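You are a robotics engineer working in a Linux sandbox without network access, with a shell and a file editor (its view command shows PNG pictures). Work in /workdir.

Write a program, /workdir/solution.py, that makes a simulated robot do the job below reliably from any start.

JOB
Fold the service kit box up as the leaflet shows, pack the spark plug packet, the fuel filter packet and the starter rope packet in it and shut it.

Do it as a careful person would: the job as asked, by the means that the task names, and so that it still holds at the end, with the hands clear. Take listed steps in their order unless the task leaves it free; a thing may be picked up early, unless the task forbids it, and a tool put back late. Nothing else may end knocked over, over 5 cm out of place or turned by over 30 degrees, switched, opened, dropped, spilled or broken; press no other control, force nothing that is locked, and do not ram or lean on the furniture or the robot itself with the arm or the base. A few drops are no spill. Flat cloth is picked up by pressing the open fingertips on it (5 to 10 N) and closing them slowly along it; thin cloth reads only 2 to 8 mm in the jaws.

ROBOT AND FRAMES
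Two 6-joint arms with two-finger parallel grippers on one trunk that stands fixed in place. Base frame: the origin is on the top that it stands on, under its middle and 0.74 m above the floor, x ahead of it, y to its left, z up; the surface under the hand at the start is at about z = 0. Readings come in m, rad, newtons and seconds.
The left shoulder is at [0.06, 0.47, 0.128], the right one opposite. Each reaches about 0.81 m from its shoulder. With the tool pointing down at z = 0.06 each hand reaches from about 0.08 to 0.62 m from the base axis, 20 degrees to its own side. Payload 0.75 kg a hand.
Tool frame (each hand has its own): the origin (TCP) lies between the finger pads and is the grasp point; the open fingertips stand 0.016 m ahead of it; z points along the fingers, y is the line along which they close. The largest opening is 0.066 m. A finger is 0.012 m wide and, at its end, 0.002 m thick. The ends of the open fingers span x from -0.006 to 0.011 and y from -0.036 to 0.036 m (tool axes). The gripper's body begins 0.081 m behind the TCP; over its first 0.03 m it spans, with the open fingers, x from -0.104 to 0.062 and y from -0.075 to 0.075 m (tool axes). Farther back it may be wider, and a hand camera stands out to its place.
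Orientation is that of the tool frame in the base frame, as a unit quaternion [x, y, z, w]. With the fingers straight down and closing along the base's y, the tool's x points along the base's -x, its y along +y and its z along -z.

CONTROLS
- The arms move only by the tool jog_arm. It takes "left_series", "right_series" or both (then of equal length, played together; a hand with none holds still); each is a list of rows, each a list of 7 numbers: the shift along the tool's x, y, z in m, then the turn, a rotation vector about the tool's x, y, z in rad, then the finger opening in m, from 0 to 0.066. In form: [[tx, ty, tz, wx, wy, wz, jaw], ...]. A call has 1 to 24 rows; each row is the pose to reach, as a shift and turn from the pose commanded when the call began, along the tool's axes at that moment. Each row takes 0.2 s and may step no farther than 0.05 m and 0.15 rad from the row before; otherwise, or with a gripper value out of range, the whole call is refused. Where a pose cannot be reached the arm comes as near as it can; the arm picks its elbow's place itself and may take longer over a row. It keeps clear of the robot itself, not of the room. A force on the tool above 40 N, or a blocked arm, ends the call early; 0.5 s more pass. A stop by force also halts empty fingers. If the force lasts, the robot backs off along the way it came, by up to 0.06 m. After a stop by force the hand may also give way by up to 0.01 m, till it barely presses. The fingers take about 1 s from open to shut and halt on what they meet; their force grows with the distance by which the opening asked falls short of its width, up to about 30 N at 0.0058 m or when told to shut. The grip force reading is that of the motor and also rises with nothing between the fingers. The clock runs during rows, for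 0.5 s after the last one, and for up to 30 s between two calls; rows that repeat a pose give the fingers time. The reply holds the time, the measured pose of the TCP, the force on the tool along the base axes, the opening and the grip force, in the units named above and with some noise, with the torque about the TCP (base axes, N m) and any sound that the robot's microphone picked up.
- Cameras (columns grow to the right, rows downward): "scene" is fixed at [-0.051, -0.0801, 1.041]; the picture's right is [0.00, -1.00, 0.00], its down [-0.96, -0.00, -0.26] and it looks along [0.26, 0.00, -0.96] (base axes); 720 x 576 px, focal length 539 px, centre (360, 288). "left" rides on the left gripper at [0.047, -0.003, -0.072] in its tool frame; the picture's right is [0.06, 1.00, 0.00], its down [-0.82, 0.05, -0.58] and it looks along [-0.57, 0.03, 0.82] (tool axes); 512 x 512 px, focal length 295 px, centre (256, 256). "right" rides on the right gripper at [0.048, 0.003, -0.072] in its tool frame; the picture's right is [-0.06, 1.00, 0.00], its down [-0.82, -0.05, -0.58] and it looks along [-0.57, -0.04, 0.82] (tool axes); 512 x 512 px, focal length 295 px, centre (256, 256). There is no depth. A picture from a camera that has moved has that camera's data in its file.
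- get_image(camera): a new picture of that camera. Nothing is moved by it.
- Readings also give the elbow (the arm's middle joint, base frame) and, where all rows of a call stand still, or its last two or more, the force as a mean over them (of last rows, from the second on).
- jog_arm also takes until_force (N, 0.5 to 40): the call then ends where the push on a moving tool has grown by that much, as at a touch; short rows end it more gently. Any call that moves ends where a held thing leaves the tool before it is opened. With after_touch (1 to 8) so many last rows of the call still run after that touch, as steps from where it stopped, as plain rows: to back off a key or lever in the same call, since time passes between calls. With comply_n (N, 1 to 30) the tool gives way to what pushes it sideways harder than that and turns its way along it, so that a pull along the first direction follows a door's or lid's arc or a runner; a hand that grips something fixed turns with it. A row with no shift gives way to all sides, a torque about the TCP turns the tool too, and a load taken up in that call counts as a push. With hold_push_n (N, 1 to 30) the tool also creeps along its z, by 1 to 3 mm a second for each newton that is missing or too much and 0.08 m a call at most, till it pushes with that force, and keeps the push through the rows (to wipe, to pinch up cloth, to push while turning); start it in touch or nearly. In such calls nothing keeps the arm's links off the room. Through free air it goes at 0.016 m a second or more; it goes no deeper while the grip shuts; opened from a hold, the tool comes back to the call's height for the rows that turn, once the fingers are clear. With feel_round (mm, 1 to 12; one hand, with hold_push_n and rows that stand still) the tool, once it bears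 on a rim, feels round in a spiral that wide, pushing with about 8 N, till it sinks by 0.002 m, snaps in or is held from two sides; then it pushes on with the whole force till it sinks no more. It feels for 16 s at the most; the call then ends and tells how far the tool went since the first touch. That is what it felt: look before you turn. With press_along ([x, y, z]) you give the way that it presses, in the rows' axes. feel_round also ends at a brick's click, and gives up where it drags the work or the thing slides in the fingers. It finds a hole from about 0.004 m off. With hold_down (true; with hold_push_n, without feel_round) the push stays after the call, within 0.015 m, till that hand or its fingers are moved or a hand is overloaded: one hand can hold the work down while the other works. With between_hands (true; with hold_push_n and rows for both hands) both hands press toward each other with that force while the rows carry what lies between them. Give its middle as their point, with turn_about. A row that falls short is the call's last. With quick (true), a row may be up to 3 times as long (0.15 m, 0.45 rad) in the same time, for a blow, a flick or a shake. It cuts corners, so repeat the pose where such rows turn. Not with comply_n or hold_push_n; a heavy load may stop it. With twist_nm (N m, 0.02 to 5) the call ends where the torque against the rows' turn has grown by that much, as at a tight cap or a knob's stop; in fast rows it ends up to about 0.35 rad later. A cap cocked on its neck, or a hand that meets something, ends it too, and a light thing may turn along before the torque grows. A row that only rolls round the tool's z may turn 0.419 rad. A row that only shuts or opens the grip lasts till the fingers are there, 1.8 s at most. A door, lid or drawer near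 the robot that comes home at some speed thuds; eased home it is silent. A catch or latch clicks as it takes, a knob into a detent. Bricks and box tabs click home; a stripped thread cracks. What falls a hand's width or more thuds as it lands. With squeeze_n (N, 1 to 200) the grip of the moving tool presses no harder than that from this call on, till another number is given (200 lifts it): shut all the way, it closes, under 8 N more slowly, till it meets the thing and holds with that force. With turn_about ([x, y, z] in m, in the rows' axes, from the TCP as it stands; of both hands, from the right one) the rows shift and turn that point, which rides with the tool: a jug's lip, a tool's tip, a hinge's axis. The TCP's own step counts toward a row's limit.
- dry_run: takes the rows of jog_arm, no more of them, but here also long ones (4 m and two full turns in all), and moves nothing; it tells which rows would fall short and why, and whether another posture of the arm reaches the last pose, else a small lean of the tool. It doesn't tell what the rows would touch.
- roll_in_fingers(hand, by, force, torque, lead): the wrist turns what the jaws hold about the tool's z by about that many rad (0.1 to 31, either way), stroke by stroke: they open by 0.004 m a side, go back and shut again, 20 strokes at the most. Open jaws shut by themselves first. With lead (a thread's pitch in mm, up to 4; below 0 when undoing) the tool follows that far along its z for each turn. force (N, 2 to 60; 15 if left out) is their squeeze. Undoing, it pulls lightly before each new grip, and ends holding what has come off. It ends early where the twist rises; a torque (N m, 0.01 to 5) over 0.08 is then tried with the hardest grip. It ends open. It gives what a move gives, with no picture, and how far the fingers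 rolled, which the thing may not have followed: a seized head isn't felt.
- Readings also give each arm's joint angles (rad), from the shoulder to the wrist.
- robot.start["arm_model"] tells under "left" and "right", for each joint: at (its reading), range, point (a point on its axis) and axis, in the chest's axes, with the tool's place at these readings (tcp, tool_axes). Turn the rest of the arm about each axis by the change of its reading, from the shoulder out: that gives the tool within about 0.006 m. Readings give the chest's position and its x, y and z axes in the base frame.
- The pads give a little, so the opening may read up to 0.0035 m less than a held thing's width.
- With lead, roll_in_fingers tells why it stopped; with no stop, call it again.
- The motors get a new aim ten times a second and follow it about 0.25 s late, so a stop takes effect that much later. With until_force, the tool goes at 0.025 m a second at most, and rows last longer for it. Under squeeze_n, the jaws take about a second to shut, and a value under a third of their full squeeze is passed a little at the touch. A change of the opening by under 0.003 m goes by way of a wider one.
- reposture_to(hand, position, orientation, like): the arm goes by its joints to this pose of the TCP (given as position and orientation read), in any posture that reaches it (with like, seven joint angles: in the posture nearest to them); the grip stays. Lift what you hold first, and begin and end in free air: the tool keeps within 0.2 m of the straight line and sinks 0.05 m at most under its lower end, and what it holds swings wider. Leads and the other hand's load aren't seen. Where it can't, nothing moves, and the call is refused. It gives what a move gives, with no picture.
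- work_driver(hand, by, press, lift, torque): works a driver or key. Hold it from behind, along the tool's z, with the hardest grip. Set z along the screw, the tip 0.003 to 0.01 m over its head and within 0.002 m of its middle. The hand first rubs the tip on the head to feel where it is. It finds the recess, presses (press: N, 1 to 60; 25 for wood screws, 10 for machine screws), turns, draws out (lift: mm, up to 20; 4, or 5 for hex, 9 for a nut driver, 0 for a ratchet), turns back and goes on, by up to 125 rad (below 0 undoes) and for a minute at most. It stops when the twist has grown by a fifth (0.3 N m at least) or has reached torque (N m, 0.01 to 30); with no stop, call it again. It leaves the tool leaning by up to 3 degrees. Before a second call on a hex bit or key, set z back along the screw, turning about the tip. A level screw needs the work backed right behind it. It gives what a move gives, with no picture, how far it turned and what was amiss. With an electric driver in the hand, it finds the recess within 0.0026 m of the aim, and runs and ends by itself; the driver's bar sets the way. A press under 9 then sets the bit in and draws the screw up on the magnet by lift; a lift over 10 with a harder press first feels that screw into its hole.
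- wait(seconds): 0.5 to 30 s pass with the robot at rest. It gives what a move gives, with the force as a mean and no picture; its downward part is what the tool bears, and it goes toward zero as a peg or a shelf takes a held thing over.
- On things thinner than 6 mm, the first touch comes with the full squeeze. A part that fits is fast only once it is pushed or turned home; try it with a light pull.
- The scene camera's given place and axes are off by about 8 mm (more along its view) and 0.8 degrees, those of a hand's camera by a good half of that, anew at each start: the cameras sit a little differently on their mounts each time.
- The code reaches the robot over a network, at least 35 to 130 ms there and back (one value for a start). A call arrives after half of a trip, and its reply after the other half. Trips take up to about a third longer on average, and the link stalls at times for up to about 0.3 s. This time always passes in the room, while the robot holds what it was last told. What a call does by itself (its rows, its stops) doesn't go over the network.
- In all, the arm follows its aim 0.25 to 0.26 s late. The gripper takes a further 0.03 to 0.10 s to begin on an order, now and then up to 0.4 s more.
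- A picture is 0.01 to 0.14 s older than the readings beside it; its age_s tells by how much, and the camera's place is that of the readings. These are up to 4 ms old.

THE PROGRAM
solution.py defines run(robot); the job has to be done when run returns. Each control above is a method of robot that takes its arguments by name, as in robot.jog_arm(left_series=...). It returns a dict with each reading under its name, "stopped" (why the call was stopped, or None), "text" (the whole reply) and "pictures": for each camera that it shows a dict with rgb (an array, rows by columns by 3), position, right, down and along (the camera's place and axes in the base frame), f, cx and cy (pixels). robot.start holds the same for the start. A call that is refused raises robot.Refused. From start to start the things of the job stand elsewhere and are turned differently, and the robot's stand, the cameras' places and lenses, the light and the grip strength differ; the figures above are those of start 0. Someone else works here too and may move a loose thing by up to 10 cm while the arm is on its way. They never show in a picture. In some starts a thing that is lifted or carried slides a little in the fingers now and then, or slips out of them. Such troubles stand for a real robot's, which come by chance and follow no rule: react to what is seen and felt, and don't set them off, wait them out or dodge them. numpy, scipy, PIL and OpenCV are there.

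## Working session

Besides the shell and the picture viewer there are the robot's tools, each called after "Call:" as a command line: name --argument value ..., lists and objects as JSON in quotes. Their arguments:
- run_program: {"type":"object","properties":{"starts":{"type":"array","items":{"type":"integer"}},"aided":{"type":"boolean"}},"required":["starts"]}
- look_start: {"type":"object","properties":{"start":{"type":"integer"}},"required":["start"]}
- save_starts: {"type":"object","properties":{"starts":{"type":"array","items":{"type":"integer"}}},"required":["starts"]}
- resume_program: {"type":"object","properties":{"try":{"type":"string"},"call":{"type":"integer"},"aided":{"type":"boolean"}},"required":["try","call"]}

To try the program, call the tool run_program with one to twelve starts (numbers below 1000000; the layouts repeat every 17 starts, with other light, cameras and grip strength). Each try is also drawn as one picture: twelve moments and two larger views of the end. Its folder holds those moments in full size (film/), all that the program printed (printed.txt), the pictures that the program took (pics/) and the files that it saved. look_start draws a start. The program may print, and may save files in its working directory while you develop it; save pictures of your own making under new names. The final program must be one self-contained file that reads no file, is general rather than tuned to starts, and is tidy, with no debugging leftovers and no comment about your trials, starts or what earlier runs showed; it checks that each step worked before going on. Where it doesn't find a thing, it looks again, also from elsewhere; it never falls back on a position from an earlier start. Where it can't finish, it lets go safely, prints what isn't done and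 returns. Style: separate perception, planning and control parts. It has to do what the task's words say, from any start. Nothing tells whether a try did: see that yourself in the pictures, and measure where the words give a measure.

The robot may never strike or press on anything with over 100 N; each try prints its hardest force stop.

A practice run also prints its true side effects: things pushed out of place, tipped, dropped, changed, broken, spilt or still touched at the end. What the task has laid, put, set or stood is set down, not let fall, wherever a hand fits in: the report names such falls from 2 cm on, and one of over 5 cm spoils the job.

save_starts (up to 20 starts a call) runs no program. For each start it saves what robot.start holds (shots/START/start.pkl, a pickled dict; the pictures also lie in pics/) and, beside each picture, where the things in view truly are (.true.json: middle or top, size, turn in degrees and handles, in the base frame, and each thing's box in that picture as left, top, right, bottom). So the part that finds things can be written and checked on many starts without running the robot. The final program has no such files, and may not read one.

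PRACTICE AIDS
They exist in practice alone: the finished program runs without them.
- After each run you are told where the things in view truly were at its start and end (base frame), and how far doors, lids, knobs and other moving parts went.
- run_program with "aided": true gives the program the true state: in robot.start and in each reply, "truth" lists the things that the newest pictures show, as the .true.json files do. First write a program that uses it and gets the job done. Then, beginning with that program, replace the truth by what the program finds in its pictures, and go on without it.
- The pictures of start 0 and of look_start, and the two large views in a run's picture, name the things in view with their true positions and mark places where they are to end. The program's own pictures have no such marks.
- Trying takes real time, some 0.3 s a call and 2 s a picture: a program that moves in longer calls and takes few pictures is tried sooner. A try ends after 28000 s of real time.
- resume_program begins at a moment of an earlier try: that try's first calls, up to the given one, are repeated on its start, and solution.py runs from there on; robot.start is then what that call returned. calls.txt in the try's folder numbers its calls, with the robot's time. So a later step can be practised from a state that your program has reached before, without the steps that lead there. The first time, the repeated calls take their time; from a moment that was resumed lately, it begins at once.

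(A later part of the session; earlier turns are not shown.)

```bash
cd /workdir && cat src/10_geometry.py
```

```text
import itertools
from collections import namedtuple

import cv2
import numpy as np
from scipy.sparse import csgraph, csr_matrix
from scipy.spatial.distance import cdist
from scipy.spatial.transform import Rotation

# ======================================================================================
# Geometry: poses (4 x 4 matrices), the arms and the carton
# ======================================================================================

EX, EY, EZ = np.eye(3)
HANDS = ("left", "right")
OTHER = {"left": "right", "right": "left"}
DEG = np.pi / 180


def unit(v):
    v = np.asarray(v, float)
    return v / np.maximum(np.linalg.norm(v, axis=-1, keepdims=True), 1e-12)


def rotation(vector):
    angle = max(float(np.dot(vector, vector)) ** 0.5, 1e-12)
    x, y, z = np.divide(vector, angle)
    K = np.array([[0, -z, y], [z, 0, -x], [-y, x, 0]])
    return np.eye(3) + np.sin(angle) * K + (1 - np.cos(angle)) * K @ K


def rotation_vector(matrix):
    return Rotation.from_matrix(matrix).as_rotvec()


def pose(position=(0, 0, 0), axes=np.eye(3)):
    T = np.eye(4)
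    T[:3, :3], T[:3, 3] = axes, position
    return T


def inverse(T):
    return pose(-T[:3, :3].T @ T[:3, 3], T[:3, :3].T)


def transform(T, points):
    return np.asarray(points, float) @ T[:3, :3].T + T[:3, 3]


def _about(axis, angle):
    c, s = np.cos(angle), np.sin(angle)
    i, j = (axis + 1) % 3, (axis + 2) % 3
    R = np.zeros(np.shape(angle) + (3, 3))
    R[..., axis, axis] = 1
    R[..., i, i] = R[..., j, j] = c
    R[..., j, i], R[..., i, j] = s, -s
    return R


def table_pose(x, y, yaw):
    T = np.zeros(np.shape(yaw) + (4, 4))
    T[..., :3, :3], T[..., 0, 3], T[..., 1, 3], T[..., 3, 3] = _about(2, yaw), x, y, 1
    return T


def table_place(T):
    return np.array([T[0, 3], T[1, 3], np.arctan2(T[1, 0], T[0, 0])])


def raised(T, height):
    return pose(height * EZ) @ T


def turn_about(point, vector):
    R = rotation(vector)
    return pose(point - R @ point, R)


def tool_axes(pointing, closing):
    """Tool orientation from the way the fingers point and the line along which they close."""
    z = unit(pointing)
    y = unit(closing - z * (z @ closing))
    return np.column_stack([np.cross(y, z), y, z])


def blend(A, B, t):
    turn = rotation_vector(A[:3, :3].T @ B[:3, :3])
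    return pose(A[:3, 3] + t * (B[:3, 3] - A[:3, 3]), A[:3, :3] @ rotation(t * turn))


def wrap(angle):
    return (angle + np.pi) % (2 * np.pi) - np.pi


# ---- arms ----------------------------------------------------------------------------

SHOULDER = {"left": np.array([0.06, 0.47, 0.128]), "right": np.array([0.06, -0.47, 0.128])}
SENSE = {"left": -1.0, "right": 1.0}
UPPER_ARM, FOREARM, HAND_LENGTH, ELBOW_SET = 0.3059, 0.3, 0.2, 0.1962
JOINT_LOW = np.array([-2.9, -1.7, 0.35, -2.0, 0.3, -2.95])
JOINT_HIGH = np.array([2.9, 1.14, 3.0, 2.0, 2.1, 2.95])
JOINT_STIFFNESS = np.array([155, 260, 230, 55, 62, 30.0])      # N m per rad
JOINT_FRICTION = np.array([0.15, 2.6, 2.0, 0.1, 0.2, 0.05])     # N m, as it shows in the force reading
JAW_OPEN = 0.066
TIP = np.array([0.0035, 0.0, 0.0155])      # middle of the shut fingertips in the tool frame
NO_FORCE = np.zeros(3)

Waypoint = namedtuple("Waypoint", "pose jaw force", defaults=(None, NO_FORCE))


def arm_chain(hand, q):
    """Tool poses, elbows and wrists for joint angles q (..., 6)."""
    q, s = np.asarray(q, float), SENSE[hand]
    waist = _about(2, s * q[..., 0])
    elbow = SHOULDER[hand] + UPPER_ARM * (waist @ _about(1, q[..., 1] + ELBOW_SET))[..., 2]
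    forearm = waist @ _about(1, q[..., 1] + q[..., 2])
    wrist = elbow + FOREARM * forearm[..., 2]
    R = forearm @ _about(2, s * q[..., 3]) @ _about(1, q[..., 4]) @ _about(2, s * q[..., 5])
    T = np.zeros(q.shape[:-1] + (4, 4))
    T[..., :3, :3], T[..., :3, 3], T[..., 3, 3] = R, wrist + HAND_LENGTH * R[..., 2], 1
    return T, elbow, wrist


def forward(hand, q):
    return arm_chain(hand, q)[0]


def solve_joints(hand, T):
    """Joint angles (elbow up, wrist bent forward) for tool poses T (..., 4, 4); a pose out of
    reach gives the stretched arm, which lies outside the joint limits."""
    s, R = SENSE[hand], T[..., :3, :3]
    d = T[..., :3, 3] - HAND_LENGTH * R[..., 2] - SHOULDER[hand]
    yaw = np.arctan2(d[..., 1], d[..., 0])
    cos = np.clip(((d * d).sum(-1) - UPPER_ARM ** 2 - FOREARM ** 2) / (2 * UPPER_ARM * FOREARM), -1, 1)
    bend = np.arccos(cos)
    lift = (np.arctan2(np.hypot(d[..., 0], d[..., 1]), d[..., 2])
            - np.arctan2(FOREARM * np.sin(bend), UPPER_ARM + FOREARM * cos))
    M = np.swapaxes(_about(2, yaw) @ _about(1, lift + bend), -1, -2) @ R
    return np.stack([s * yaw, lift - ELBOW_SET, bend + ELBOW_SET, s * np.arctan2(M[..., 1, 2], M[..., 0, 2]),
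                     np.arccos(np.clip(M[..., 2, 2], -1, 1)), s * np.arctan2(M[..., 2, 1], -M[..., 2, 0])], -1)


def joint_margin(q):
    return np.minimum(q - JOINT_LOW, JOINT_HIGH - q).min(-1)


def joint_axes(hand, q):
    """Direction of each joint's axis and a point on it."""
    (T, elbow, wrist), s = arm_chain(hand, q), SENSE[hand]
    waist = _about(2, s * q[0])
    forearm = waist @ _about(1, q[1] + q[2])
    axes = [s * EZ, waist[:, 1], waist[:, 1], s * forearm[:, 2], (forearm @ _about(2, s * q[3]))[:, 1], s * T[:3, 2]]
    return np.array(axes), np.array([SHOULDER[hand], SHOULDER[hand], elbow, wrist, wrist, wrist])


def gravity_torque(hand, q):
    (T, elbow, wrist), (axes, points) = arm_chain(hand, q), joint_axes(hand, q)
    links = [(0.8, 0.35 * SHOULDER[hand] + 0.65 * elbow, 2), (0.75, 0.4 * elbow + 0.6 * wrist, 3),
             (0.65, wrist + T[:3, :3] @ [-0.01, 0, 0.085], 6)]
    torque = np.zeros(6)
    for mass, centre, n in links:
        torque[:n] += (np.cross(centre - points[:n], -9.81 * mass * EZ) * axes[:n]).sum(1)
    return torque


def joint_yield(hand, q, force):
    """How far the joints give way when the fingertips exert force."""
    axes, points = joint_axes(hand, q)
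    return np.cross(axes, transform(forward(hand, q), TIP) - points) @ force / JOINT_STIFFNESS


def bracing(force):
    """The force of the hand that holds the carton down while the other exerts force; the table's friction helps it."""
    return np.r_[-0.6 * force[:2], -16.0]


def friction_force(hand, q, heading):
    """What the joints' friction adds to the force that the arm believes it exerts."""
    axes, points = joint_axes(hand, q)
    return np.linalg.solve(np.hstack([np.cross(axes, forward(hand, q)[:3, 3] - points), axes]), JOINT_FRICTION * heading)[:3]


def fingertip(side, jaw):
    """Middle of one fingertip's inner edge in the tool frame; side 0 gives the point between both."""
    return TIP + side * jaw / 2 * EY


def tool_at(point, axes, tool_point=TIP):
    """The tool pose that puts tool_point on point."""
    return pose(np.asarray(point, float) - axes @ tool_point, axes)


# Balls that enclose the robot: x, y, z in the tool frame and radius, in mm.
_FINGER = np.array([(3.5, 2, 10, 5.5), (3.5, 3.5, 0, 8), (3.5, 6, -15, 11), (3.5, 9, -34, 15), (3.5, 13, -55, 19),
                    (0, 21, -72, 20)])
_PALM = np.array([(0, y, -93, 29) for y in (-50, -25, 0, 25, 50)]
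                 + [(47, 0, -72, 22), (-82, 0, -108, 31), (-48, 0, -112, 28), (0, 0, -130, 36), (0, 0, -168, 36), (0, 0, -200, 40)])
GRIPPER_BALLS = np.vstack([np.stack([_FINGER, _FINGER * [1, -1, 1, 1]], 1).reshape(-1, 4), _PALM]) / 1000
JAW_TRAVEL = np.outer([0.5, -0.5] * len(_FINGER) + [0] * len(_PALM), EY)
ABOVE_TIPS, ABOVE_FINGERS = slice(4, None), slice(2 * len(_FINGER), None)


def balls_of(centres, radius):
    return np.concatenate([centres, np.broadcast_to(radius, np.shape(centres)[:-1])[..., None]], -1)


def gripper_balls(T, jaw):
    local = GRIPPER_BALLS[:, :3] + np.asarray(jaw, float)[..., None, None] * JAW_TRAVEL
    return balls_of(local @ np.swapaxes(T[..., :3, :3], -1, -2) + T[..., None, :3, 3], GRIPPER_BALLS[:, 3])


def arm_balls(hand, q, jaw):
    T, elbow, wrist = arm_chain(hand, q)
    links = [wrist + t * (elbow - wrist) for t in (0.17, 0.34, 0.5, 0.67, 0.84, 1)]
    links += [elbow + t * (SHOULDER[hand] - elbow) for t in (0.2, 0.4)]
    return np.concatenate([gripper_balls(T, jaw), balls_of(np.stack(links, -2), 0.045)], -2)


def gap_between(balls, others):
    """Least gap between each group of balls (..., n, 4) and the others (m, 4)."""
    others = np.reshape(others, (-1, 4))
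    if not len(others):
        return np.ones(balls.shape[:-2])
    parts = np.array_split(balls.reshape(-1, 4), 1 + balls.size * len(others) // 4000000)
    gaps = np.concatenate([(cdist(part[:, :3], others[:, :3]) - others[:, 3]).min(1) - part[:, 3] for part in parts])
    return gaps.reshape(balls.shape[:-1]).min(-1)


# ---- carton --------------------------------------------------------------------------
# Carton frame: origin on the table under the middle of the floor, x across, y towards the lid.

CARD = 0.003
HALF_WIDTH, HALF_DEPTH, WALL_HEIGHT = 0.0965, 0.0616, 0.048
EAR_HINGE, WING_HINGE, LID_HINGE, FLAP_HINGE = 0.0584, 0.092, 0.1085, 0.2216

Panel = namedtuple("Panel", "parent hinge outward outline cut")


def _panel(parent, hinge, outward, corners, creases, mirror=1):
    """corners run anticlockwise, in mm on the flat blank; creases numbers the sides that are not cut."""
    outline = np.array(corners, float) * [mirror, 1] / 1000
    cut = [(outline[i], outline[(i + 1) % len(outline)])[::mirror] for i in range(len(outline)) if i not in creases]
    return Panel(parent, np.array([hinge[0] * mirror, hinge[1], CARD / 2]),
                 np.array([outward[0] * mirror, outward[1], 0.0]), outline[::mirror], cut)


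def _both_halves(corners):
    return corners + [(-x, y) for x, y in corners[::-1]]


def _blank():
    floor = _panel(None, (0, 0), (0, 1), _both_halves([(96.5, -61.6), (96.5, 61.6)]), range(4))
    for x0, x1 in ((0.035, 0.0715), (-0.0715, -0.035)):
        slot = np.array([(x0, -0.0528), (x1, -0.0528), (x1, -0.0571), (x0, -0.0571)])
        floor.cut.extend(zip(slot, np.roll(slot, -1, 0)))
    panels = {
        "floor": floor,
        "front wall": _panel("floor", (0, -HALF_DEPTH), (0, -1), _both_halves([(98.2, -109.2), (98.2, -61.6)]), (1, 3)),
        "wall top": _panel("front wall", (0, -0.1087), (0, -1), _both_halves([(93.9, -115.6), (94.3, -109.2)]), (1, 3)),
        "inner wall": _panel("wall top", (0, -0.1156), (0, -1), _both_halves(
            [(36.2, -160.8), (37.2, -163.8), (69.4, -163.8), (70.4, -160.8), (91.2, -160.8), (93.9, -115.6)]), (5,)),
        "back wall": _panel("floor", (0, HALF_DEPTH), (0, 1), _both_halves([(96.9, 61.6), (96.9, 108.5)]), (1, 3)),
        "lid": _panel("back wall", (0, LID_HINGE), (0, 1), _both_halves([(93, 108.5), (93, 222.5)]), range(4)),
        "flap": _panel("lid", (0, FLAP_HINGE), (0, 1), _both_halves([(87.5, 222.5), (75.9, 261.8)]), (3,)),
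    }
    for name, s in (("left", -1), ("right", 1)):
        side = name + " side"
        panels[side] = _panel("floor", (HALF_WIDTH, 0), (1, 0),
                              [(96.5, -58.4), (143.9, -58.4), (143.9, 58.4), (96.5, 58.4)], (0, 2, 3), s)
        panels[name + " front ear"] = _panel(
            side, (0.121, -EAR_HINGE), (0, -1),
            [(99.9, -58.4), (99.9, -118.3), (131.9, -118.3), (142, -98.2), (142, -58.4)], (4,), s)
        panels[name + " back ear"] = _panel(
            side, (0.121, EAR_HINGE), (0, 1), [(99.9, 58.4), (142, 58.4), (142, 93.3), (132, 113.4), (99.9, 113.4)], (0,), s)
        panels[name + " wing"] = _panel(
            "lid", (WING_HINGE, 0.165), (1, 0), [(93, 115.5), (102.5, 117.7), (114.8, 129.4), (123.8, 143.3),
                                                 (131.5, 158.6), (131.5, 200.9), (93, 216)], (6,), s)
    return panels


PANELS = _blank()
FLAT = {name: 0.0 for name in PANELS}
HINGE_AXES = {name: np.cross(panel.outward, EZ) for name, panel in PANELS.items()}


def panel_pose(angles, name):
    """The pose that takes a panel's points from the flat blank to their folded places."""
    panel = PANELS[name]
    if panel.parent is None:
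        return np.eye(4)
    return panel_pose(angles, panel.parent) @ turn_about(panel.hinge, angles[name] * HINGE_AXES[name])


def panel_poses(angles):
    return {name: panel_pose(angles, name) for name in PANELS}


def inside_outline(outline, points):
    """Which of the points (..., 2) lie in the polygon."""
    a, b = outline, np.roll(outline, -1, 0)
    x, y = points[..., 0, None], points[..., 1, None]
    crossing = a[:, 0] + (y - a[:, 1]) * (b[:, 0] - a[:, 0]) / np.where(b[:, 1] == a[:, 1], 1, b[:, 1] - a[:, 1])
    return (((a[:, 1] > y) != (b[:, 1] > y)) & (x < crossing)).sum(-1) % 2 == 1


def along_segments(segments, spacing):
    """Evenly spread points on line segments, with the direction of the segment at each."""
    points, directions = [], []
    for a, b in segments:
        n = max(1, int(np.linalg.norm(b - a) / spacing))
        points.append(a + np.outer(np.arange(1, n + 1) / (n + 1), b - a))
        directions.append(np.tile(unit(b - a), (n, 1)))
    return np.vstack(points), np.vstack(directions)


def lifted(points, z):
    return np.concatenate([points, np.full(np.shape(points)[:-1] + (1,), z)], -1)


def _face_points(outline, spacing):
    low, high = outline.min(0), outline.max(0)
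    counts = np.maximum(np.round((high - low) / spacing), 1).astype(int)
    grid = np.stack(np.meshgrid(*[(np.arange(n) + 0.5) / n for n in counts]), -1).reshape(-1, 2)
    points = low + grid * (high - low)
    return points[inside_outline(outline, points)]


CUT_EDGES = {name: along_segments(panel.cut, 0.003) for name, panel in PANELS.items() if panel.cut}
FACE_POINTS = {name: _face_points(panel.outline, 0.012) for name, panel in PANELS.items()}
RIM_POINTS = {name: np.vstack([panel.outline, along_segments(zip(panel.outline, np.roll(panel.outline, -1, 0)), 0.012)[0]])
              for name, panel in PANELS.items()}


def carton_balls(angles, names=PANELS, table=np.eye(4)):
    """Small balls all over those parts of the named panels that stand above the table."""
    poses = panel_poses(angles)
    points = np.vstack([np.zeros((0, 3))] + [transform(poses[name], lifted(np.vstack([RIM_POINTS[name], FACE_POINTS[name]]), CARD / 2))
                                             for name in names])
    return balls_of(transform(table, points[points[:, 2] > 2 * CARD]), CARD / 2)


def carton_rim(angles):
    poses = panel_poses(angles)
    return np.vstack([transform(poses[name], lifted(RIM_POINTS[name], CARD / 2)) for name in PANELS])


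# A crease is a spring that keeps part of any fold beyond its elastic range.
CREASE_STIFFNESS, CREASE_RANGE, CREASE_SET = 2.9, 14.5 * DEG, 0.585      # stiffness in N m per rad and m of crease


def rest_after(fold):
    return max(0.0, CREASE_SET * (fold - CREASE_RANGE))


def crease_moment(name, angle, rest):
    length = np.ptp(PANELS[name].outline @ HINGE_AXES[name][:2])
    return CREASE_STIFFNESS * length * (angle - max(rest, rest_after(angle)))


# ---- other things --------------------------------------------------------------------

PACKETS = {"starter rope": (0.056, 0.046, 0.018), "fuel filter": (0.046, 0.030, 0.020), "spark plug": (0.075, 0.022, 0.020)}
LEAFLET = (0.420, 0.193, 0.265)      # a board that leans back along its own y
```

```bash
cd /workdir && cat src/30_strokes.py
```

```text
# ======================================================================================
# Planning: strokes, the tool paths that fold the carton (all in the carton's frame)
# ======================================================================================

Stroke = namedtuple("Stroke", "legs cost")       # legs: {name: waypoints}, in the order of play
# hold_points: where the other hand may press meanwhile; shapes: the fold angles on the way, last the angles at rest
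Step = namedtuple("Step", "kind panel strokes hold_points shapes touched")

TILTS = ((0, 0), (18, 0.1), (-18, 0.1), (33, 0.25), (-33, 0.25))      # sideways tilt of the tool in degrees, and its cost
FRONT = ("front wall", "wall top", "inner wall")
SIDES = {"left": -1, "right": 1}


def placed(T, waypoints):
    return [Waypoint(T @ point.pose, point.jaw, T[:3, :3] @ point.force) for point in waypoints]


def leaning(inward, lean, roll, tilt):
    """Tool axes that close along inward, lean back from it and tilt to the side; roll says which finger is inside."""
    return tool_axes(rotation(inward * tilt) @ (inward * np.sin(lean) - EZ * np.cos(lean)), roll * inward)


def tip_drop(axes):
    """How far the lowest corner of a fingertip lies under the middle of its inner edge."""
    return 0.005 * abs(axes[2, 0]) + 0.002 * abs(axes[2, 1])


def front_angles(wall, rolled):
    return dict(zip(FRONT, np.array([wall, rolled / 2, rolled / 2]) * DEG))


def at_rest(angles, folds):
    return {**angles, **{name: max(angles[name], rest_after(fold)) for name, fold in folds.items()}}


def folding_force(angles, folds, point):
    """The force at point that holds the creases at these folds."""
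    levers, moments = [], []
    for name, fold in folds.items():
        T = panel_pose({**angles, **folds}, name)
        levers.append(np.cross(T[:3, :3] @ HINGE_AXES[name], point - transform(T, PANELS[name].hinge)))
        moments.append(crease_moment(name, fold, angles[name]))
    return np.linalg.lstsq(np.array(levers), np.array(moments), rcond=0.25)[0]


def lift_stroke(hinge, out, length, end, roll, tilt):
    """Lift a panel off the table by friction: the outer fingertip is pushed against its edge and rises."""
    axes = leaning(-out, 10 * DEG, roll, tilt)

    def at(radius, angle=0.0, height=0.0, push=0.0, down=0.0):
        spoke = out * np.cos(angle) + EZ * np.sin(angle)
        point = hinge * [1, 1, 0] + radius * spoke + (height + tip_drop(axes)) * EZ
        return Waypoint(tool_at(point, axes, fingertip(-roll, JAW_OPEN)), JAW_OPEN, -push * spoke - down * EZ)

    clear, touching = length + 0.004, length - 0.002
    return {"hover": [at(length + 0.012, height=0.035)],
            "reach": [at(length + 0.008, height=0.006), at(clear), at(clear, down=4), at(clear, push=4, down=3),
                      at(touching, push=5, down=3), at(touching, push=13, down=2)],
            "rise": [at(touching, angle, push=13) for angle in np.r_[np.array([1, 2.5, 4, 6]) * DEG, np.arange(8 * DEG, end, 2.5 * DEG)]],
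            "leave": [at(length + 0.012, 0.8 * end), at(length + 0.012, 0.8 * end, 0.03)]}


def fold_stroke(angles, name, edge, schedule, lean, roll, tilt):
    """Fold a lifted panel through the schedule of folds, with the outer finger behind the point edge."""
    out, depth = PANELS[name].outward, 0.011
    axes = leaning(-out, lean, roll, tilt)

    def tip(folds):
        T = panel_pose({**angles, **folds}, name)
        overhang = max(0.0, np.pi / 2 - lean - sum(folds.values()))
        point = transform(T, edge - depth * (out * np.cos(overhang) + EZ * np.sin(overhang)))
        return np.r_[point[:2], max(point[2], 0.003)]

    def at(point, jaw, force=NO_FORCE):
        return Waypoint(tool_at(point + (tip_drop(axes) - 0.001) * EZ, axes, fingertip(-roll, jaw)), jaw, force)

    first, last = tip({part: angles[part] for part in schedule[0]}), tip(schedule[-1])
    fold = [at(tip(folds), np.interp(sum(folds.values()), [50 * DEG, 100 * DEG], [JAW_OPEN, 0.03]),
               folding_force(angles, folds, tip(folds))) for folds in schedule]
    back = [at(tip(folds), 0.03) for folds in schedule[::-2] if sum(folds.values()) > 95 * DEG]
    clear = np.r_[first[:2], max(last[2] + 0.03, 0.075)]
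    return {"hover": [at(first + 0.02 * out + 0.045 * EZ, JAW_OPEN)],
            "reach": [at(first + 0.016 * out + 0.004 * EZ, JAW_OPEN), at(first + 0.004 * out, JAW_OPEN)],
            "fold": fold,
            "leave": back + [at(clear, 0.04), at(clear + 0.01 * out + 0.02 * EZ, JAW_OPEN)]}


def ear_stroke(angles, name, roll, tilt):
    """Pinch an ear from above, turn it about its crease well past square, and let it spring back."""
    ear, side = PANELS[name], PANELS[name].parent
    up = PANELS[side].outward
    grasp = ear.hinge * [0, 1, 1] + up * (HALF_WIDTH + 0.027) + 0.044 * ear.outward

    def at(side_angle, ear_angle, jaw, back=0.0):
        T = panel_pose({**angles, side: side_angle, name: ear_angle}, name)
        axes = tool_axes(rotation(EZ * tilt) @ -up, roll * EZ)
        return Waypoint(T @ tool_at(grasp + back * up, axes), jaw)

    start, stand, end = angles[name], angles[side], 165 * DEG
    return {"hover": [at(stand, start, JAW_OPEN, 0.05)],
            "reach": [at(stand, start, 0.04)],
            "fold": [at(np.interp(k, [0, 4], [stand, max(stand, 82 * DEG)]), e, 0.0)
                     for k, e in enumerate(np.linspace(start, end, 14))],
            "back": [at(stand, e, 0.0) for e in np.linspace(end, 95 * DEG, 6)[1:]],
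            "leave": [at(stand, 90 * DEG, 0.025), at(stand, 90 * DEG, 0.025, 0.05)]}


def roll_stroke(angles, x, roll, tilt):
    """Roll the inner wall over with the inner fingertip while the outer one backs the front wall, and pinch it home."""
    contact, backing = np.array([x, -0.1156 - 0.032, -0.001]), -HALF_DEPTH - CARD / 2

    def at(wall, rolled, lean, back=NO_FORCE, squeeze=0.0, loaded=True):
        folds = front_angles(wall, rolled)
        point = transform(panel_pose({**angles, **folds}, "inner wall"), contact) + back
        jaw = (0.039 if wall < 90 else point[1] - backing) / np.cos(lean * DEG)
        force = folding_force(angles, folds, point) if wall < 90 else np.array([0, np.interp(rolled, [95, 140], [4, 0]), -9])
        return Waypoint(tool_at(point, leaning(EY, lean * DEG, roll, tilt), fingertip(roll, jaw + 0.002)),
                        max(jaw - squeeze, 0), force * loaded)

    wall, rolled = angles["front wall"] / DEG, (angles["wall top"] + angles["inner wall"]) / DEG
    rising = [(wall + t * (88 - wall), rolled + t * (max(rolled, 85) - rolled)) for t in np.linspace(0, 1, 6)]
    home = at(90, 180, 0, loaded=False)
    return {"hover": [at(wall, rolled, 35, np.array([0, -0.02, 0.03]), loaded=False)._replace(jaw=JAW_OPEN)],
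            "reach": [at(wall, rolled, 35, -0.008 * EY, loaded=False)],
            "fold": [at(*state, 35) for state in rising] + [at(90, 97, 32), at(90, 115, 20, squeeze=0.001)],
            "roll": [at(90, r, lean, squeeze=0.002) for r, lean in ((125, 13), (135, 8), (145, 4), (155, 0), (165, 0), (180, 0))],
            "leave": [home._replace(jaw=0.03), Waypoint(raised(home.pose, 0.065), 0.03)]}


def _points(xs, ys):
    return np.array(list(itertools.product(xs, ys))) / 1000


def _family(name):
    return {name} | {child for child, panel in PANELS.items() if panel.parent == name}


def _flap_site(name):
    """Hinge point, length, places along the edge to work at, and hold points for a panel that starts on the table."""
    if name == "inner wall":
        return np.array([0, -0.112, 0]), 0.0488, (0, -0.022, 0.022), _points((-45, 0, 45), (-10, 25))
    hinge, s = PANELS[name].hinge, PANELS[name].outward[0]
    if name == "flap":
        return hinge, 0.0402, (0, -0.045, 0.045), _points((-50, 0, 50), (125, 150))
    if name.endswith("wing"):
        return hinge + 0.015 * EY, 0.0395, (0,), _points((0, -35 * s, -65 * s), (140, 190))
    return hinge, 0.0474, (0, -0.03, 0.03), _points((-10 * s, -45 * s), (-35, 0, 35))


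def lift_step(angles, name):
    (hinge, length, places, holds), out = _flap_site(name), PANELS[name].outward
    end = (42 if name == "inner wall" else 36) * DEG
    folds = front_angles(0, 42) if name == "inner wall" else {name: end}
    strokes = [Stroke(lift_stroke(hinge + along * HINGE_AXES[name], out, length, end, roll, tilt * DEG), cost + abs(along))
               for along in places for roll in (1, -1) for tilt, cost in TILTS]
    return Step("lift", name, strokes, holds, [angles, {**angles, **folds}, at_rest(angles, folds)], _family(name) | set(folds))


def fold_step(angles, name):
    (hinge, length, places, holds), out = _flap_site(name), PANELS[name].outward
    if name == "inner wall":
        wall, rolled = angles["front wall"] / DEG, (angles["wall top"] + angles["inner wall"]) / DEG
        schedule = [front_angles(max(wall, a), max(rolled, b)) for a, b in
                    ((0, 0), (8, 30), (18, 36), (28, 41), (38, 45), (48, 49), (58, 54), (68, 61), (77, 70), (85, 82), (89, 98))]
    else:
        end = 139 if name.endswith("side") else 170
        schedule = [{name: a} for a in np.linspace(angles[name], end * DEG, 13)]
    edge = hinge * [1, 1, 0] + length * out
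    strokes = [Stroke(fold_stroke(angles, name, edge + along * HINGE_AXES[name], schedule, lean * DEG, roll, tilt * DEG),
                      cost + abs(along) + (lean - 32) / 200)
               for along in places for lean in (32, 45) for roll in (1, -1) for tilt, cost in TILTS[:3]]
    shapes = [{**angles, **folds} for folds in schedule[::-3]] + [at_rest(angles, schedule[-1])]
    return Step("fold", name, strokes, holds, shapes, _family(name) | set(schedule[0]))


def ear_step(angles, name):
    s, side = PANELS[PANELS[name].parent].outward[0], PANELS[name].parent
    holds = np.vstack([_points((-10 * s, -45 * s), (-30, 0, 30)), _points((-50, 0, 50), (-135, -88, 88, 140, 190))])
    strokes = [Stroke(ear_stroke(angles, name, roll, tilt * DEG), cost) for roll in (1, -1) for tilt, cost in TILTS]
    shapes = [{**angles, name: a * DEG} for a in (0, 50, 90, 130, 165, 86)]
    return Step("ear", name, strokes, holds, shapes, {name, side})


def roll_step(angles, name):
    strokes = [Stroke(roll_stroke(angles, x, roll, tilt * DEG), cost + abs(x))
               for x in (0, -0.025, 0.025) for roll in (1, -1) for tilt, cost in TILTS]
    shapes = [angles] + [{**angles, **front_angles(90, rolled)} for rolled in (60, 90, 130)]
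    shapes.append({**angles, **front_angles(90, 180), **{part: 88 * DEG for part in PANELS if part.endswith(("side", "front ear"))}})
    return Step("roll", name, strokes, _points((-50, -20, 20, 50), (10, 25)), shapes,
                set(FRONT) | {"left front ear", "right front ear"})


Handle = namedtuple("Handle", "hover grip pinch cost")


def handles(angles):
    """Ways to slide the carton: both fingertips pressed on a small flat panel, or a pinch on a side wall."""
    found, lid_flat = [], angles["back wall"] + angles["lid"] < 3 * DEG
    for side, s in SIDES.items():
        spots = [((0.107, -0.087), 0), ((0.107, 0.086), 0)] if abs(angles[side + " side"]) < 3 * DEG else []
        spots += [((0.122, 0.177), 0.3)] if lid_flat and angles[side + " wing"] < 3 * DEG else []
        for ((x, y), cost), roll, (tilt, extra) in itertools.product(spots, (1, -1), TILTS):
            axes = leaning(EY, 0, roll, tilt * DEG)
            T = tool_at([s * x, y, CARD + tip_drop(axes)], axes)
            found.append(Handle(Waypoint(raised(T, 0.04), JAW_OPEN), Waypoint(T, 0.044, -14 * EZ), False, cost + extra))
        for y, roll, (tilt, extra) in itertools.product((0, -0.025, 0.025) * int(angles[side + " side"] > 55 * DEG), (1, -1), TILTS):
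            wall = panel_pose(angles, side + " side")
            axes = tool_axes(rotation(EZ * tilt * DEG) @ (-s * EX), roll * EZ)
            hover, grip = (wall @ tool_at([s * (HALF_WIDTH + height), y, CARD / 2], axes) for height in (0.08, 0.025))
            found.append(Handle(Waypoint(hover, 0.045), Waypoint(grip, 0.03), True, extra + 4 * abs(y)))
    return found
```

```bash
cd /workdir && cat src/40_planner.py
```

```text
# ======================================================================================
# Planning: who does a stroke from where, and how the arms and the carton get there
# ======================================================================================


class Room:
    """What stands on the table besides the carton."""

    # upright cylinders (x, y, radius, height): the camera mast, and each arm's column and foot plate
    MAST = [(0, 0, 0.048, 0.04), (-0.005, 0, 0.033, 1.0)]
    BASES = [(0.06, y, r, h) for y in (-0.47, 0.47) for r, h in ((0.075, 0.17), (0.115, 0.025))]

    def __init__(self):
        self.leaflet, self.trinkets, self.packets = None, [], {}

    def packet_balls(self, names):
        balls = [np.zeros((0, 4))]
        for name in names:
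            length, width, height = PACKETS[name]
            grid = itertools.product(*[np.linspace(-1, 1, int(side / 0.012) + 1) * (side / 2 - 0.008) for side in (length, width)])
            balls.append(balls_of(transform(table_pose(*self.packets[name]), lifted(np.array(list(grid)), height / 2)), 0.0115))
        return np.vstack(balls)

    def clearance(self, balls, bases=True):
        """Least gap between each group of balls (..., n, 4) and all that must stay untouched."""
        x, y, z, radius = np.moveaxis(balls, -1, 0)
        gaps = np.ones(x.shape)
        for cx, cy, r, height in self.MAST + self.BASES * bases + [(*place, 0.025, 0.025) for place in self.trinkets]:
            gaps = np.minimum(gaps, np.maximum(np.hypot(x - cx, y - cy) - r, z - height))
        (width, depth, height), local = LEAFLET, transform(inverse(table_pose(*self.leaflet)), balls[..., :3])
        face = np.maximum((z * depth - (local[..., 1] + depth / 2) * height) / np.hypot(depth, height),
                          np.maximum(z - height, local[..., 1] - depth / 2 - 0.03))
        end = np.abs(local[..., 0]) - width / 2
        gaps = np.minimum(gaps, np.where((face > 0) & (end > 0), np.hypot(face, end), np.maximum(face, end)))
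        return (gaps - radius).min(-1)


def key_poses(legs):
    """A few poses, jaw openings and forces that stand for a whole stroke."""
    keys = []
    for leg in legs.values():
        for point, following in zip(leg, leg[1:] + leg[-1:]):
            move = following.pose - keys[-1].pose if keys else np.ones((4, 4))
            if (point is following or np.linalg.norm(move[:3, 3]) > 0.032 or np.abs(move[:3, :3]).max() > 0.5
                    or np.linalg.norm(point.force - keys[-1].force) > 7):
                keys.append(point)
    return tuple(np.array(column) for column in zip(*keys))


def as_commanded(balls, forces):
    """A working gripper's balls (keys, n, 4), and the same about as they lie towards the holding one in the
    commanded poses, which is where the robot checks them."""
    shift = forces * [0.0018, 0.0018, 0.0008] + 0.025 * EZ
    return np.concatenate([balls, balls + lifted(shift, 0.0)[:, None]]).reshape(-1, 4)


def gap_between_arms(hand, joints, jaws, forces, holder):
    """Least gap between a working arm and the holding arm with the joint angles holder, as they are and as commanded."""
    other = OTHER[hand]
    gaps = [gap_between(arm_balls(hand, joints, jaws), arm_balls(other, holder, 0.0)).min() + 0.005]
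    for q, jaw, force in zip(joints, jaws, forces):
        gaps.append(gap_between(arm_balls(hand, q + joint_yield(hand, q, force), jaw),
                                arm_balls(other, holder + joint_yield(other, holder, bracing(force)), 0.0)))
    return min(gaps) - 0.005


def hold_poses(points):
    """Ways to press the shut fingertips on each of the points, and their costs."""
    poses, costs = [], []
    for lean, bearings in ((0, 1), (22, 8), (38, 12), (52, 12)):
        for bearing, roll in itertools.product(np.arange(bearings) * 2 * np.pi / bearings, np.arange(4) * np.pi / 2):
            axes = rotation(bearing * EZ) @ rotation((180 + lean) * DEG * EY) @ rotation(roll * EZ)
            poses += [tool_at([*point, CARD + tip_drop(axes)], axes) for point in points]
            costs += [lean / 400] * len(points)
    return np.array(poses), np.array(costs)


Stance = namedtuple("Stance", "score hand stroke hold")
HOVER = 0.04


class Choices:
    """A step's strokes and holds, rated as far as that does not depend on where the carton lies.
    Ratings are 1 with all the wanted margins and 0 where something touches or a joint is at its limit."""

    def __init__(self, step):
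        self.step = step
        card = np.vstack([carton_balls(shape) for shape in step.shapes])
        card = card[np.unique(np.round(card[:, :3] / 0.006), axis=0, return_index=True)[1]]
        bystanders = carton_balls(step.shapes[0], set(PANELS) - step.touched)
        self.keys = [key_poses(stroke.legs) for stroke in step.strokes]
        swept = [gripper_balls(poses, jaws) for poses, jaws, _ in self.keys]
        self.stroke_costs = np.array([stroke.cost for stroke in step.strokes])
        self.stroke_ratings = np.array([min(self._off_table(balls).min(), gap_between(balls[:, ABOVE_FINGERS], card).min(),
                                            gap_between(balls[:, ABOVE_TIPS], bystanders).min() + 0.004) for balls in swept]) / 0.008
        if len(step.hold_points):
            holds, costs = hold_poses(step.hold_points)
            balls = gripper_balls(holds, np.zeros(len(holds)))
            ratings = np.minimum(self._off_table(balls), gap_between(balls, card)) / 0.008
            keep = ratings > 0.3
            self.holds, self.hold_costs, self.hold_ratings = holds[keep], costs[keep], ratings[keep]
            self.pair_ratings = np.array([gap_between(balls[keep], as_commanded(path, keys[2]))
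                                          for path, keys in zip(swept, self.keys)]) / 0.02

    @staticmethod
    def _off_table(balls):
        return (balls[..., ABOVE_FINGERS, 2] - balls[..., ABOVE_FINGERS, 3]).min(-1) - CARD


class Planner:
    PARKED = {hand: tool_at([0.25, 0.47 * s, 0.19], tool_axes(-EZ, EY)) for hand, s in (("left", 1), ("right", -1))}
    GRID = np.arange(0.06, 0.421, 0.02), np.arange(-0.32, 0.141, 0.02), np.arange(-180, 180, 10) * DEG
    JOINT_STEP = np.array([0.07, 0.07, 0.08, 0.11, 0.11, 0.13])
    ENOUGH = 0.4

    def __init__(self, room, estimator):
        self.room, self.estimator = room, estimator
        self.places = np.stack(np.meshgrid(*self.GRID, indexing="ij"), -1).reshape(-1, 3)

    def reach(self, hand, poses, jaws):
        """Rating of each path of tool poses (..., n, 4, 4) by joint limits and by the room."""
        q = solve_joints(hand, poses)
        ratings = joint_margin(q - self.estimator.offsets(hand)).min(-1) / 0.2
        if q.shape[-2] > 1:
            ratings[np.abs(np.diff(q, axis=-2)).max((-1, -2)) > 2.5] = -1
        # with the elbow nearly straight or nearly shut, the joints' friction reads as so much force that little is left to work with
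        ratings = np.minimum(ratings, np.interp(q[..., 2] - ELBOW_SET, np.array([10, 55, 125, 155]) * DEG, [0, 1, 1, 0]).min(-1))
        good = ratings > 0
        if good.any():
            balls = arm_balls(hand, q[good], np.broadcast_to(jaws, q.shape[:-1])[good])
            ratings[good] = np.minimum(ratings[good], self.room.clearance(balls).min(-1) / 0.02)
        return np.minimum(ratings, 1)

    def _scores(self, choices, cartons, hand):
        """Scores by carton pose, stroke and hold, with this hand doing the stroke."""
        strokes = np.stack([self.reach(hand, cartons[:, None] @ poses, jaws) if rating > 0 else -np.ones(len(cartons))
                            for (poses, jaws, _), rating in zip(choices.keys, choices.stroke_ratings)], 1)
        strokes = np.minimum(strokes, choices.stroke_ratings)
        if not len(choices.step.hold_points):
            return (strokes - choices.stroke_costs)[..., None]
        holds, useful = -np.ones((len(cartons), len(choices.holds))), strokes.max(1) > 0
        holds[useful] = self.reach(OTHER[hand], (cartons[useful, None] @ choices.holds)[:, :, None], 0.0)
        ratings = np.minimum(np.minimum(strokes[:, :, None], choices.pair_ratings), np.minimum(holds, choices.hold_ratings)[:, None])
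        return ratings - choices.stroke_costs[:, None] - choices.hold_costs

    def survey(self, choices, places):
        """The best score of a step at each of these places of the carton, before the arms are checked against each other."""
        if not len(places):
            return np.zeros(0)
        parts = np.array_split(table_pose(*places.T), 1 + len(places) // 25)
        return np.concatenate([np.max([self._scores(choices, part, hand).max((1, 2)) for hand in HANDS], 0) for part in parts])

    def stance(self, choices, carton, held=None):
        """The best hand, stroke and hold for a step; held is the hand and hold already in place, which is liked."""
        best, card = Stance(-1, None, None, None), carton_balls(choices.step.shapes[0], table=carton)
        for hand in HANDS:
            scores = self._scores(choices, carton[None], hand)[0]
            if not len(choices.step.hold_points):
                best = max(best, Stance(scores.max(), hand, choices.step.strokes[scores.argmax()], None), key=lambda s: s.score)
                continue
            if held and held[0] == OTHER[hand]:
                scores[:, np.abs(choices.holds - held[1]).max((1, 2)) < 1e-6] += 0.1
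            for index in np.argsort(-scores, axis=None)[:200]:
                i, j = np.unravel_index(index, scores.shape)
                if scores[i, j] <= max(best.score, 0):
                    break
                poses, jaws, forces = choices.keys[i]
                holder = solve_joints(OTHER[hand], carton @ choices.holds[j])
                gap = gap_between_arms(hand, solve_joints(hand, carton @ poses), jaws, forces @ carton[:3, :3].T, holder)
                score = min(scores[i, j], gap / 0.02)
                if score > max(best.score, 0) and self._way_in(hand, carton @ poses[0], np.vstack([arm_balls(OTHER[hand], holder, 0.0), card])):
                    best = Stance(score, hand, choices.step.strokes[i], choices.holds[j])
        return best

    def _way_in(self, hand, T, obstacles):
        ends = solve_joints(hand, np.array([self.PARKED[hand], T]))
        return self.transit(hand, *ends, [JAW_OPEN], obstacles, patience=0) is not None

    # ---- sliding the carton ----

    def carton_clearance(self, angles, places):
        """Gap between the carton and the room at each place; flat card may lie under an arm's foot plate."""
        rim = carton_rim(angles)
        rim = rim[np.unique(np.round(rim / [0.03, 0.03, 1]), axis=0, return_index=True)[1]]
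        standing, gaps = rim[:, 2] > 2 * CARD, []
        for part in np.array_split(table_pose(*places.T), 1 + len(places) // 1000):
            balls = balls_of(rim @ np.swapaxes(part[:, :3, :3], 1, 2) + part[:, None, :3, 3], 0.006)
            gap = self.room.clearance(balls, bases=False)
            gaps.append(np.minimum(gap, self.room.clearance(balls[:, standing])) if standing.any() else gap)
        return np.concatenate(gaps)

    @staticmethod
    def effort(move):
        return np.linalg.norm(move * [1, 1, 0.2], axis=-1)

    def slides(self, angles, start):
        """Cost of sliding the carton from start to each of self.places, their clearances, and each one's predecessor."""
        shape, gaps = tuple(len(axis) for axis in self.GRID), self.carton_clearance(angles, self.places)
        toll = 1 + np.clip((0.03 - gaps) / 0.015, 0, None) ** 2 + 300 * (gaps < -0.008)
        index, spacing = np.arange(len(gaps)).reshape(shape), np.array([axis[1] - axis[0] for axis in self.GRID])
        padded, links = np.pad(np.pad(index, [(0, 0), (0, 0), (1, 1)], "wrap"), [(1, 1), (1, 1), (0, 0)], constant_values=-1), []
        for move in itertools.product((-1, 0, 1), repeat=3):
            neighbour = padded[tuple(slice(1 + d, 1 + d + n) for d, n in zip(move, shape))]
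            a, b = index[neighbour >= 0], neighbour[neighbour >= 0]
            links.append((self.effort(spacing * move) * (toll[a] + toll[b]) / 2, a, b))
        away = self.effort(self.moves(start, self.places))
        near = np.argsort(away)[:10]
        links.append(((away[near] + 1e-4) * toll[near], np.full(len(near), len(gaps)), near))
        costs, a, b = (np.concatenate(part) for part in zip(*links))
        costs, before = csgraph.dijkstra(csr_matrix((costs, (a, b)), (len(gaps) + 1,) * 2), indices=len(gaps), return_predecessors=True)
        return costs[:-1], gaps, before[:-1]

    @staticmethod
    def moves(start, places):
        moves = places - start
        moves[..., 2] = wrap(moves[..., 2])
        return moves

    def route(self, angles, start, goal):
        """Places in small steps along which the carton slides from start to the place numbered goal."""
        before, chain = self.slides(angles, start)[2], [goal]
        while before[chain[-1]] < len(before):
            chain.append(before[chain[-1]])
        chain = np.vstack([start, self.places[chain[::-1]]])
        chain[:, 2] = np.unwrap(chain[:, 2])
        gaps, route, i = self.carton_clearance(angles, chain), [chain[:1]], 0
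        while i < len(chain) - 1:
            for j in range(len(chain) - 1, i, -1):
                line = np.linspace(chain[i], chain[j], 2 + int(self.effort(chain[j] - chain[i]) / 0.012))[1:]
                if j == i + 1 or self.carton_clearance(angles, line).min() > min(gaps[i:j + 1].min() - 0.002, 0.025):
                    break
            route.append(line)
            i = j
        return np.vstack(route)

    def best_place(self, angles, start, groups, shunned=()):
        """The place from which the most of the coming work can be done. groups holds the tasks in the order in which
        they are due, each task a list of Choices; gives the place's number, or None if it allows no task of the first group."""
        costs, gaps, _ = self.slides(angles, start)
        usable = (gaps > 0.008) & (costs < 8)
        for place in shunned:
            usable &= self.effort(self.moves(place, self.places)) > 0.04
        candidates = np.flatnonzero(usable)
        draw = np.random.default_rng(len(shunned)).random(len(candidates))
        candidates = candidates[np.argsort(draw * (0.5 + costs[candidates]))[:420]]
        values = -0.9 * np.sqrt(costs[candidates]) + np.minimum(gaps[candidates], 0.04) * 10
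        running = np.ones(len(candidates), bool)
        for number, group in enumerate(groups):
            places, done = self.places[candidates[running]], []
            for task in group:
                scores = np.ones(len(places))
                for choices in task:
                    alive = scores > self.ENOUGH
                    scores[alive] = np.minimum(scores[alive], self.survey(choices, places[alive]))
                done.append(scores > self.ENOUGH)
                values[running] += np.where(done[-1], 2 * np.minimum(scores, 0.9) if number == 0 else 0.7 * scores, 0)
            if number == 0:
                values[~np.any(done, 0)] = -np.inf
            running[running] = np.all(done, 0)
            running &= values >= np.sort(values)[-60:][0]
            if not running.any():
                break
        return candidates[values.argmax()] if len(values) and np.isfinite(values.max()) else None

    def slide_grip(self, angles, route):
        """The hand and handle that take the carton farthest along the route, and the number of its places that they cover."""
        cartons, card, best = table_pose(*route.T), carton_balls(angles), (0, None, None, 0)
        for handle in handles(angles):
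            poses = np.array([handle.hover.pose, handle.grip.pose])
            if gap_between(gripper_balls(poses, [handle.grip.jaw] * 2)[:, ABOVE_FINGERS], card).min() < 0.005:
                continue
            for hand in HANDS:
                ratings = np.minimum.accumulate(self.reach(hand, cartons[:, None] @ poses, handle.hover.jaw))
                jumps = np.abs(np.diff(solve_joints(hand, cartons @ poses[1]), axis=0)).max(1) > 1
                count = int(((ratings > 0.2) & (np.r_[0, np.cumsum(jumps)] == 0)).sum())
                value = (count - 1) * (1 + ratings[count - 1] - handle.cost)
                if count > 1 and value > best[0]:
                    best = value, hand, handle, count
        return best[1:]

    # ---- free moves ----

    def transit(self, hand, start, goal, jaws, obstacles, patience=200):
        """Joint rows from start to goal that keep clear of the room, the table and the obstacles (balls); None if there are none."""
        def above(q, height):
            T = raised(forward(hand, q), height)
            T[:2, 3] += 0.3 * height * unit(SHOULDER[hand][:2] - T[:2, 3])
            up = solve_joints(hand, T)
            up[5] = q[5] + wrap(up[5] - q[5])
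            return np.clip(up, JOINT_LOW + 0.1, JOINT_HIGH - 0.1) if height else q

        def rated(corners):
            rows = np.vstack([np.linspace(a, b, 2 + int(np.max(np.abs(b - a) / self.JOINT_STEP)))[1:]
                              for a, b in zip(corners, corners[1:]) if b is not a])
            balls = arm_balls(hand, np.vstack([start, (np.vstack([start, rows[:-1]]) + rows) / 2, rows]), max(jaws))
            gaps = np.minimum(np.minimum(self.room.clearance(balls), gap_between(balls, obstacles)),
                              (balls[..., 2] - balls[..., 3]).min(1))
            blocked = gaps.min() < min(0.006, gaps[0] - 0.002, gaps[-1] - 0.002)
            return np.inf if blocked else len(rows) + 30 * (np.clip(1 - gaps / 0.028, 0, 1) ** 2).sum(), rows

        heights = (0, 0.05, 0.11, 0.2)
        tries = [rated([start, above(start, a), above(goal, b), goal]) for a, b in itertools.product(heights, heights) if abs(a - b) < 0.12]
        draw, parked = np.random.default_rng(0), solve_joints(hand, self.PARKED[hand])
        while len(tries) < patience and (min(cost for cost, _ in tries) == np.inf or 13 < len(tries) < 40):
            ends = [above(q, draw.choice(heights[:3])) for q in (start, goal)]
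            via = draw.dirichlet([1, 1, 1]) @ [*ends, parked] + draw.normal(0, 0.2, 6)
            tries.append(rated([start, ends[0], above(via, 0.01 + 0.2 * draw.random()), ends[1], goal]))
        cost, rows = min(tries, key=lambda found: found[0])
        return rows if cost < np.inf else None
```

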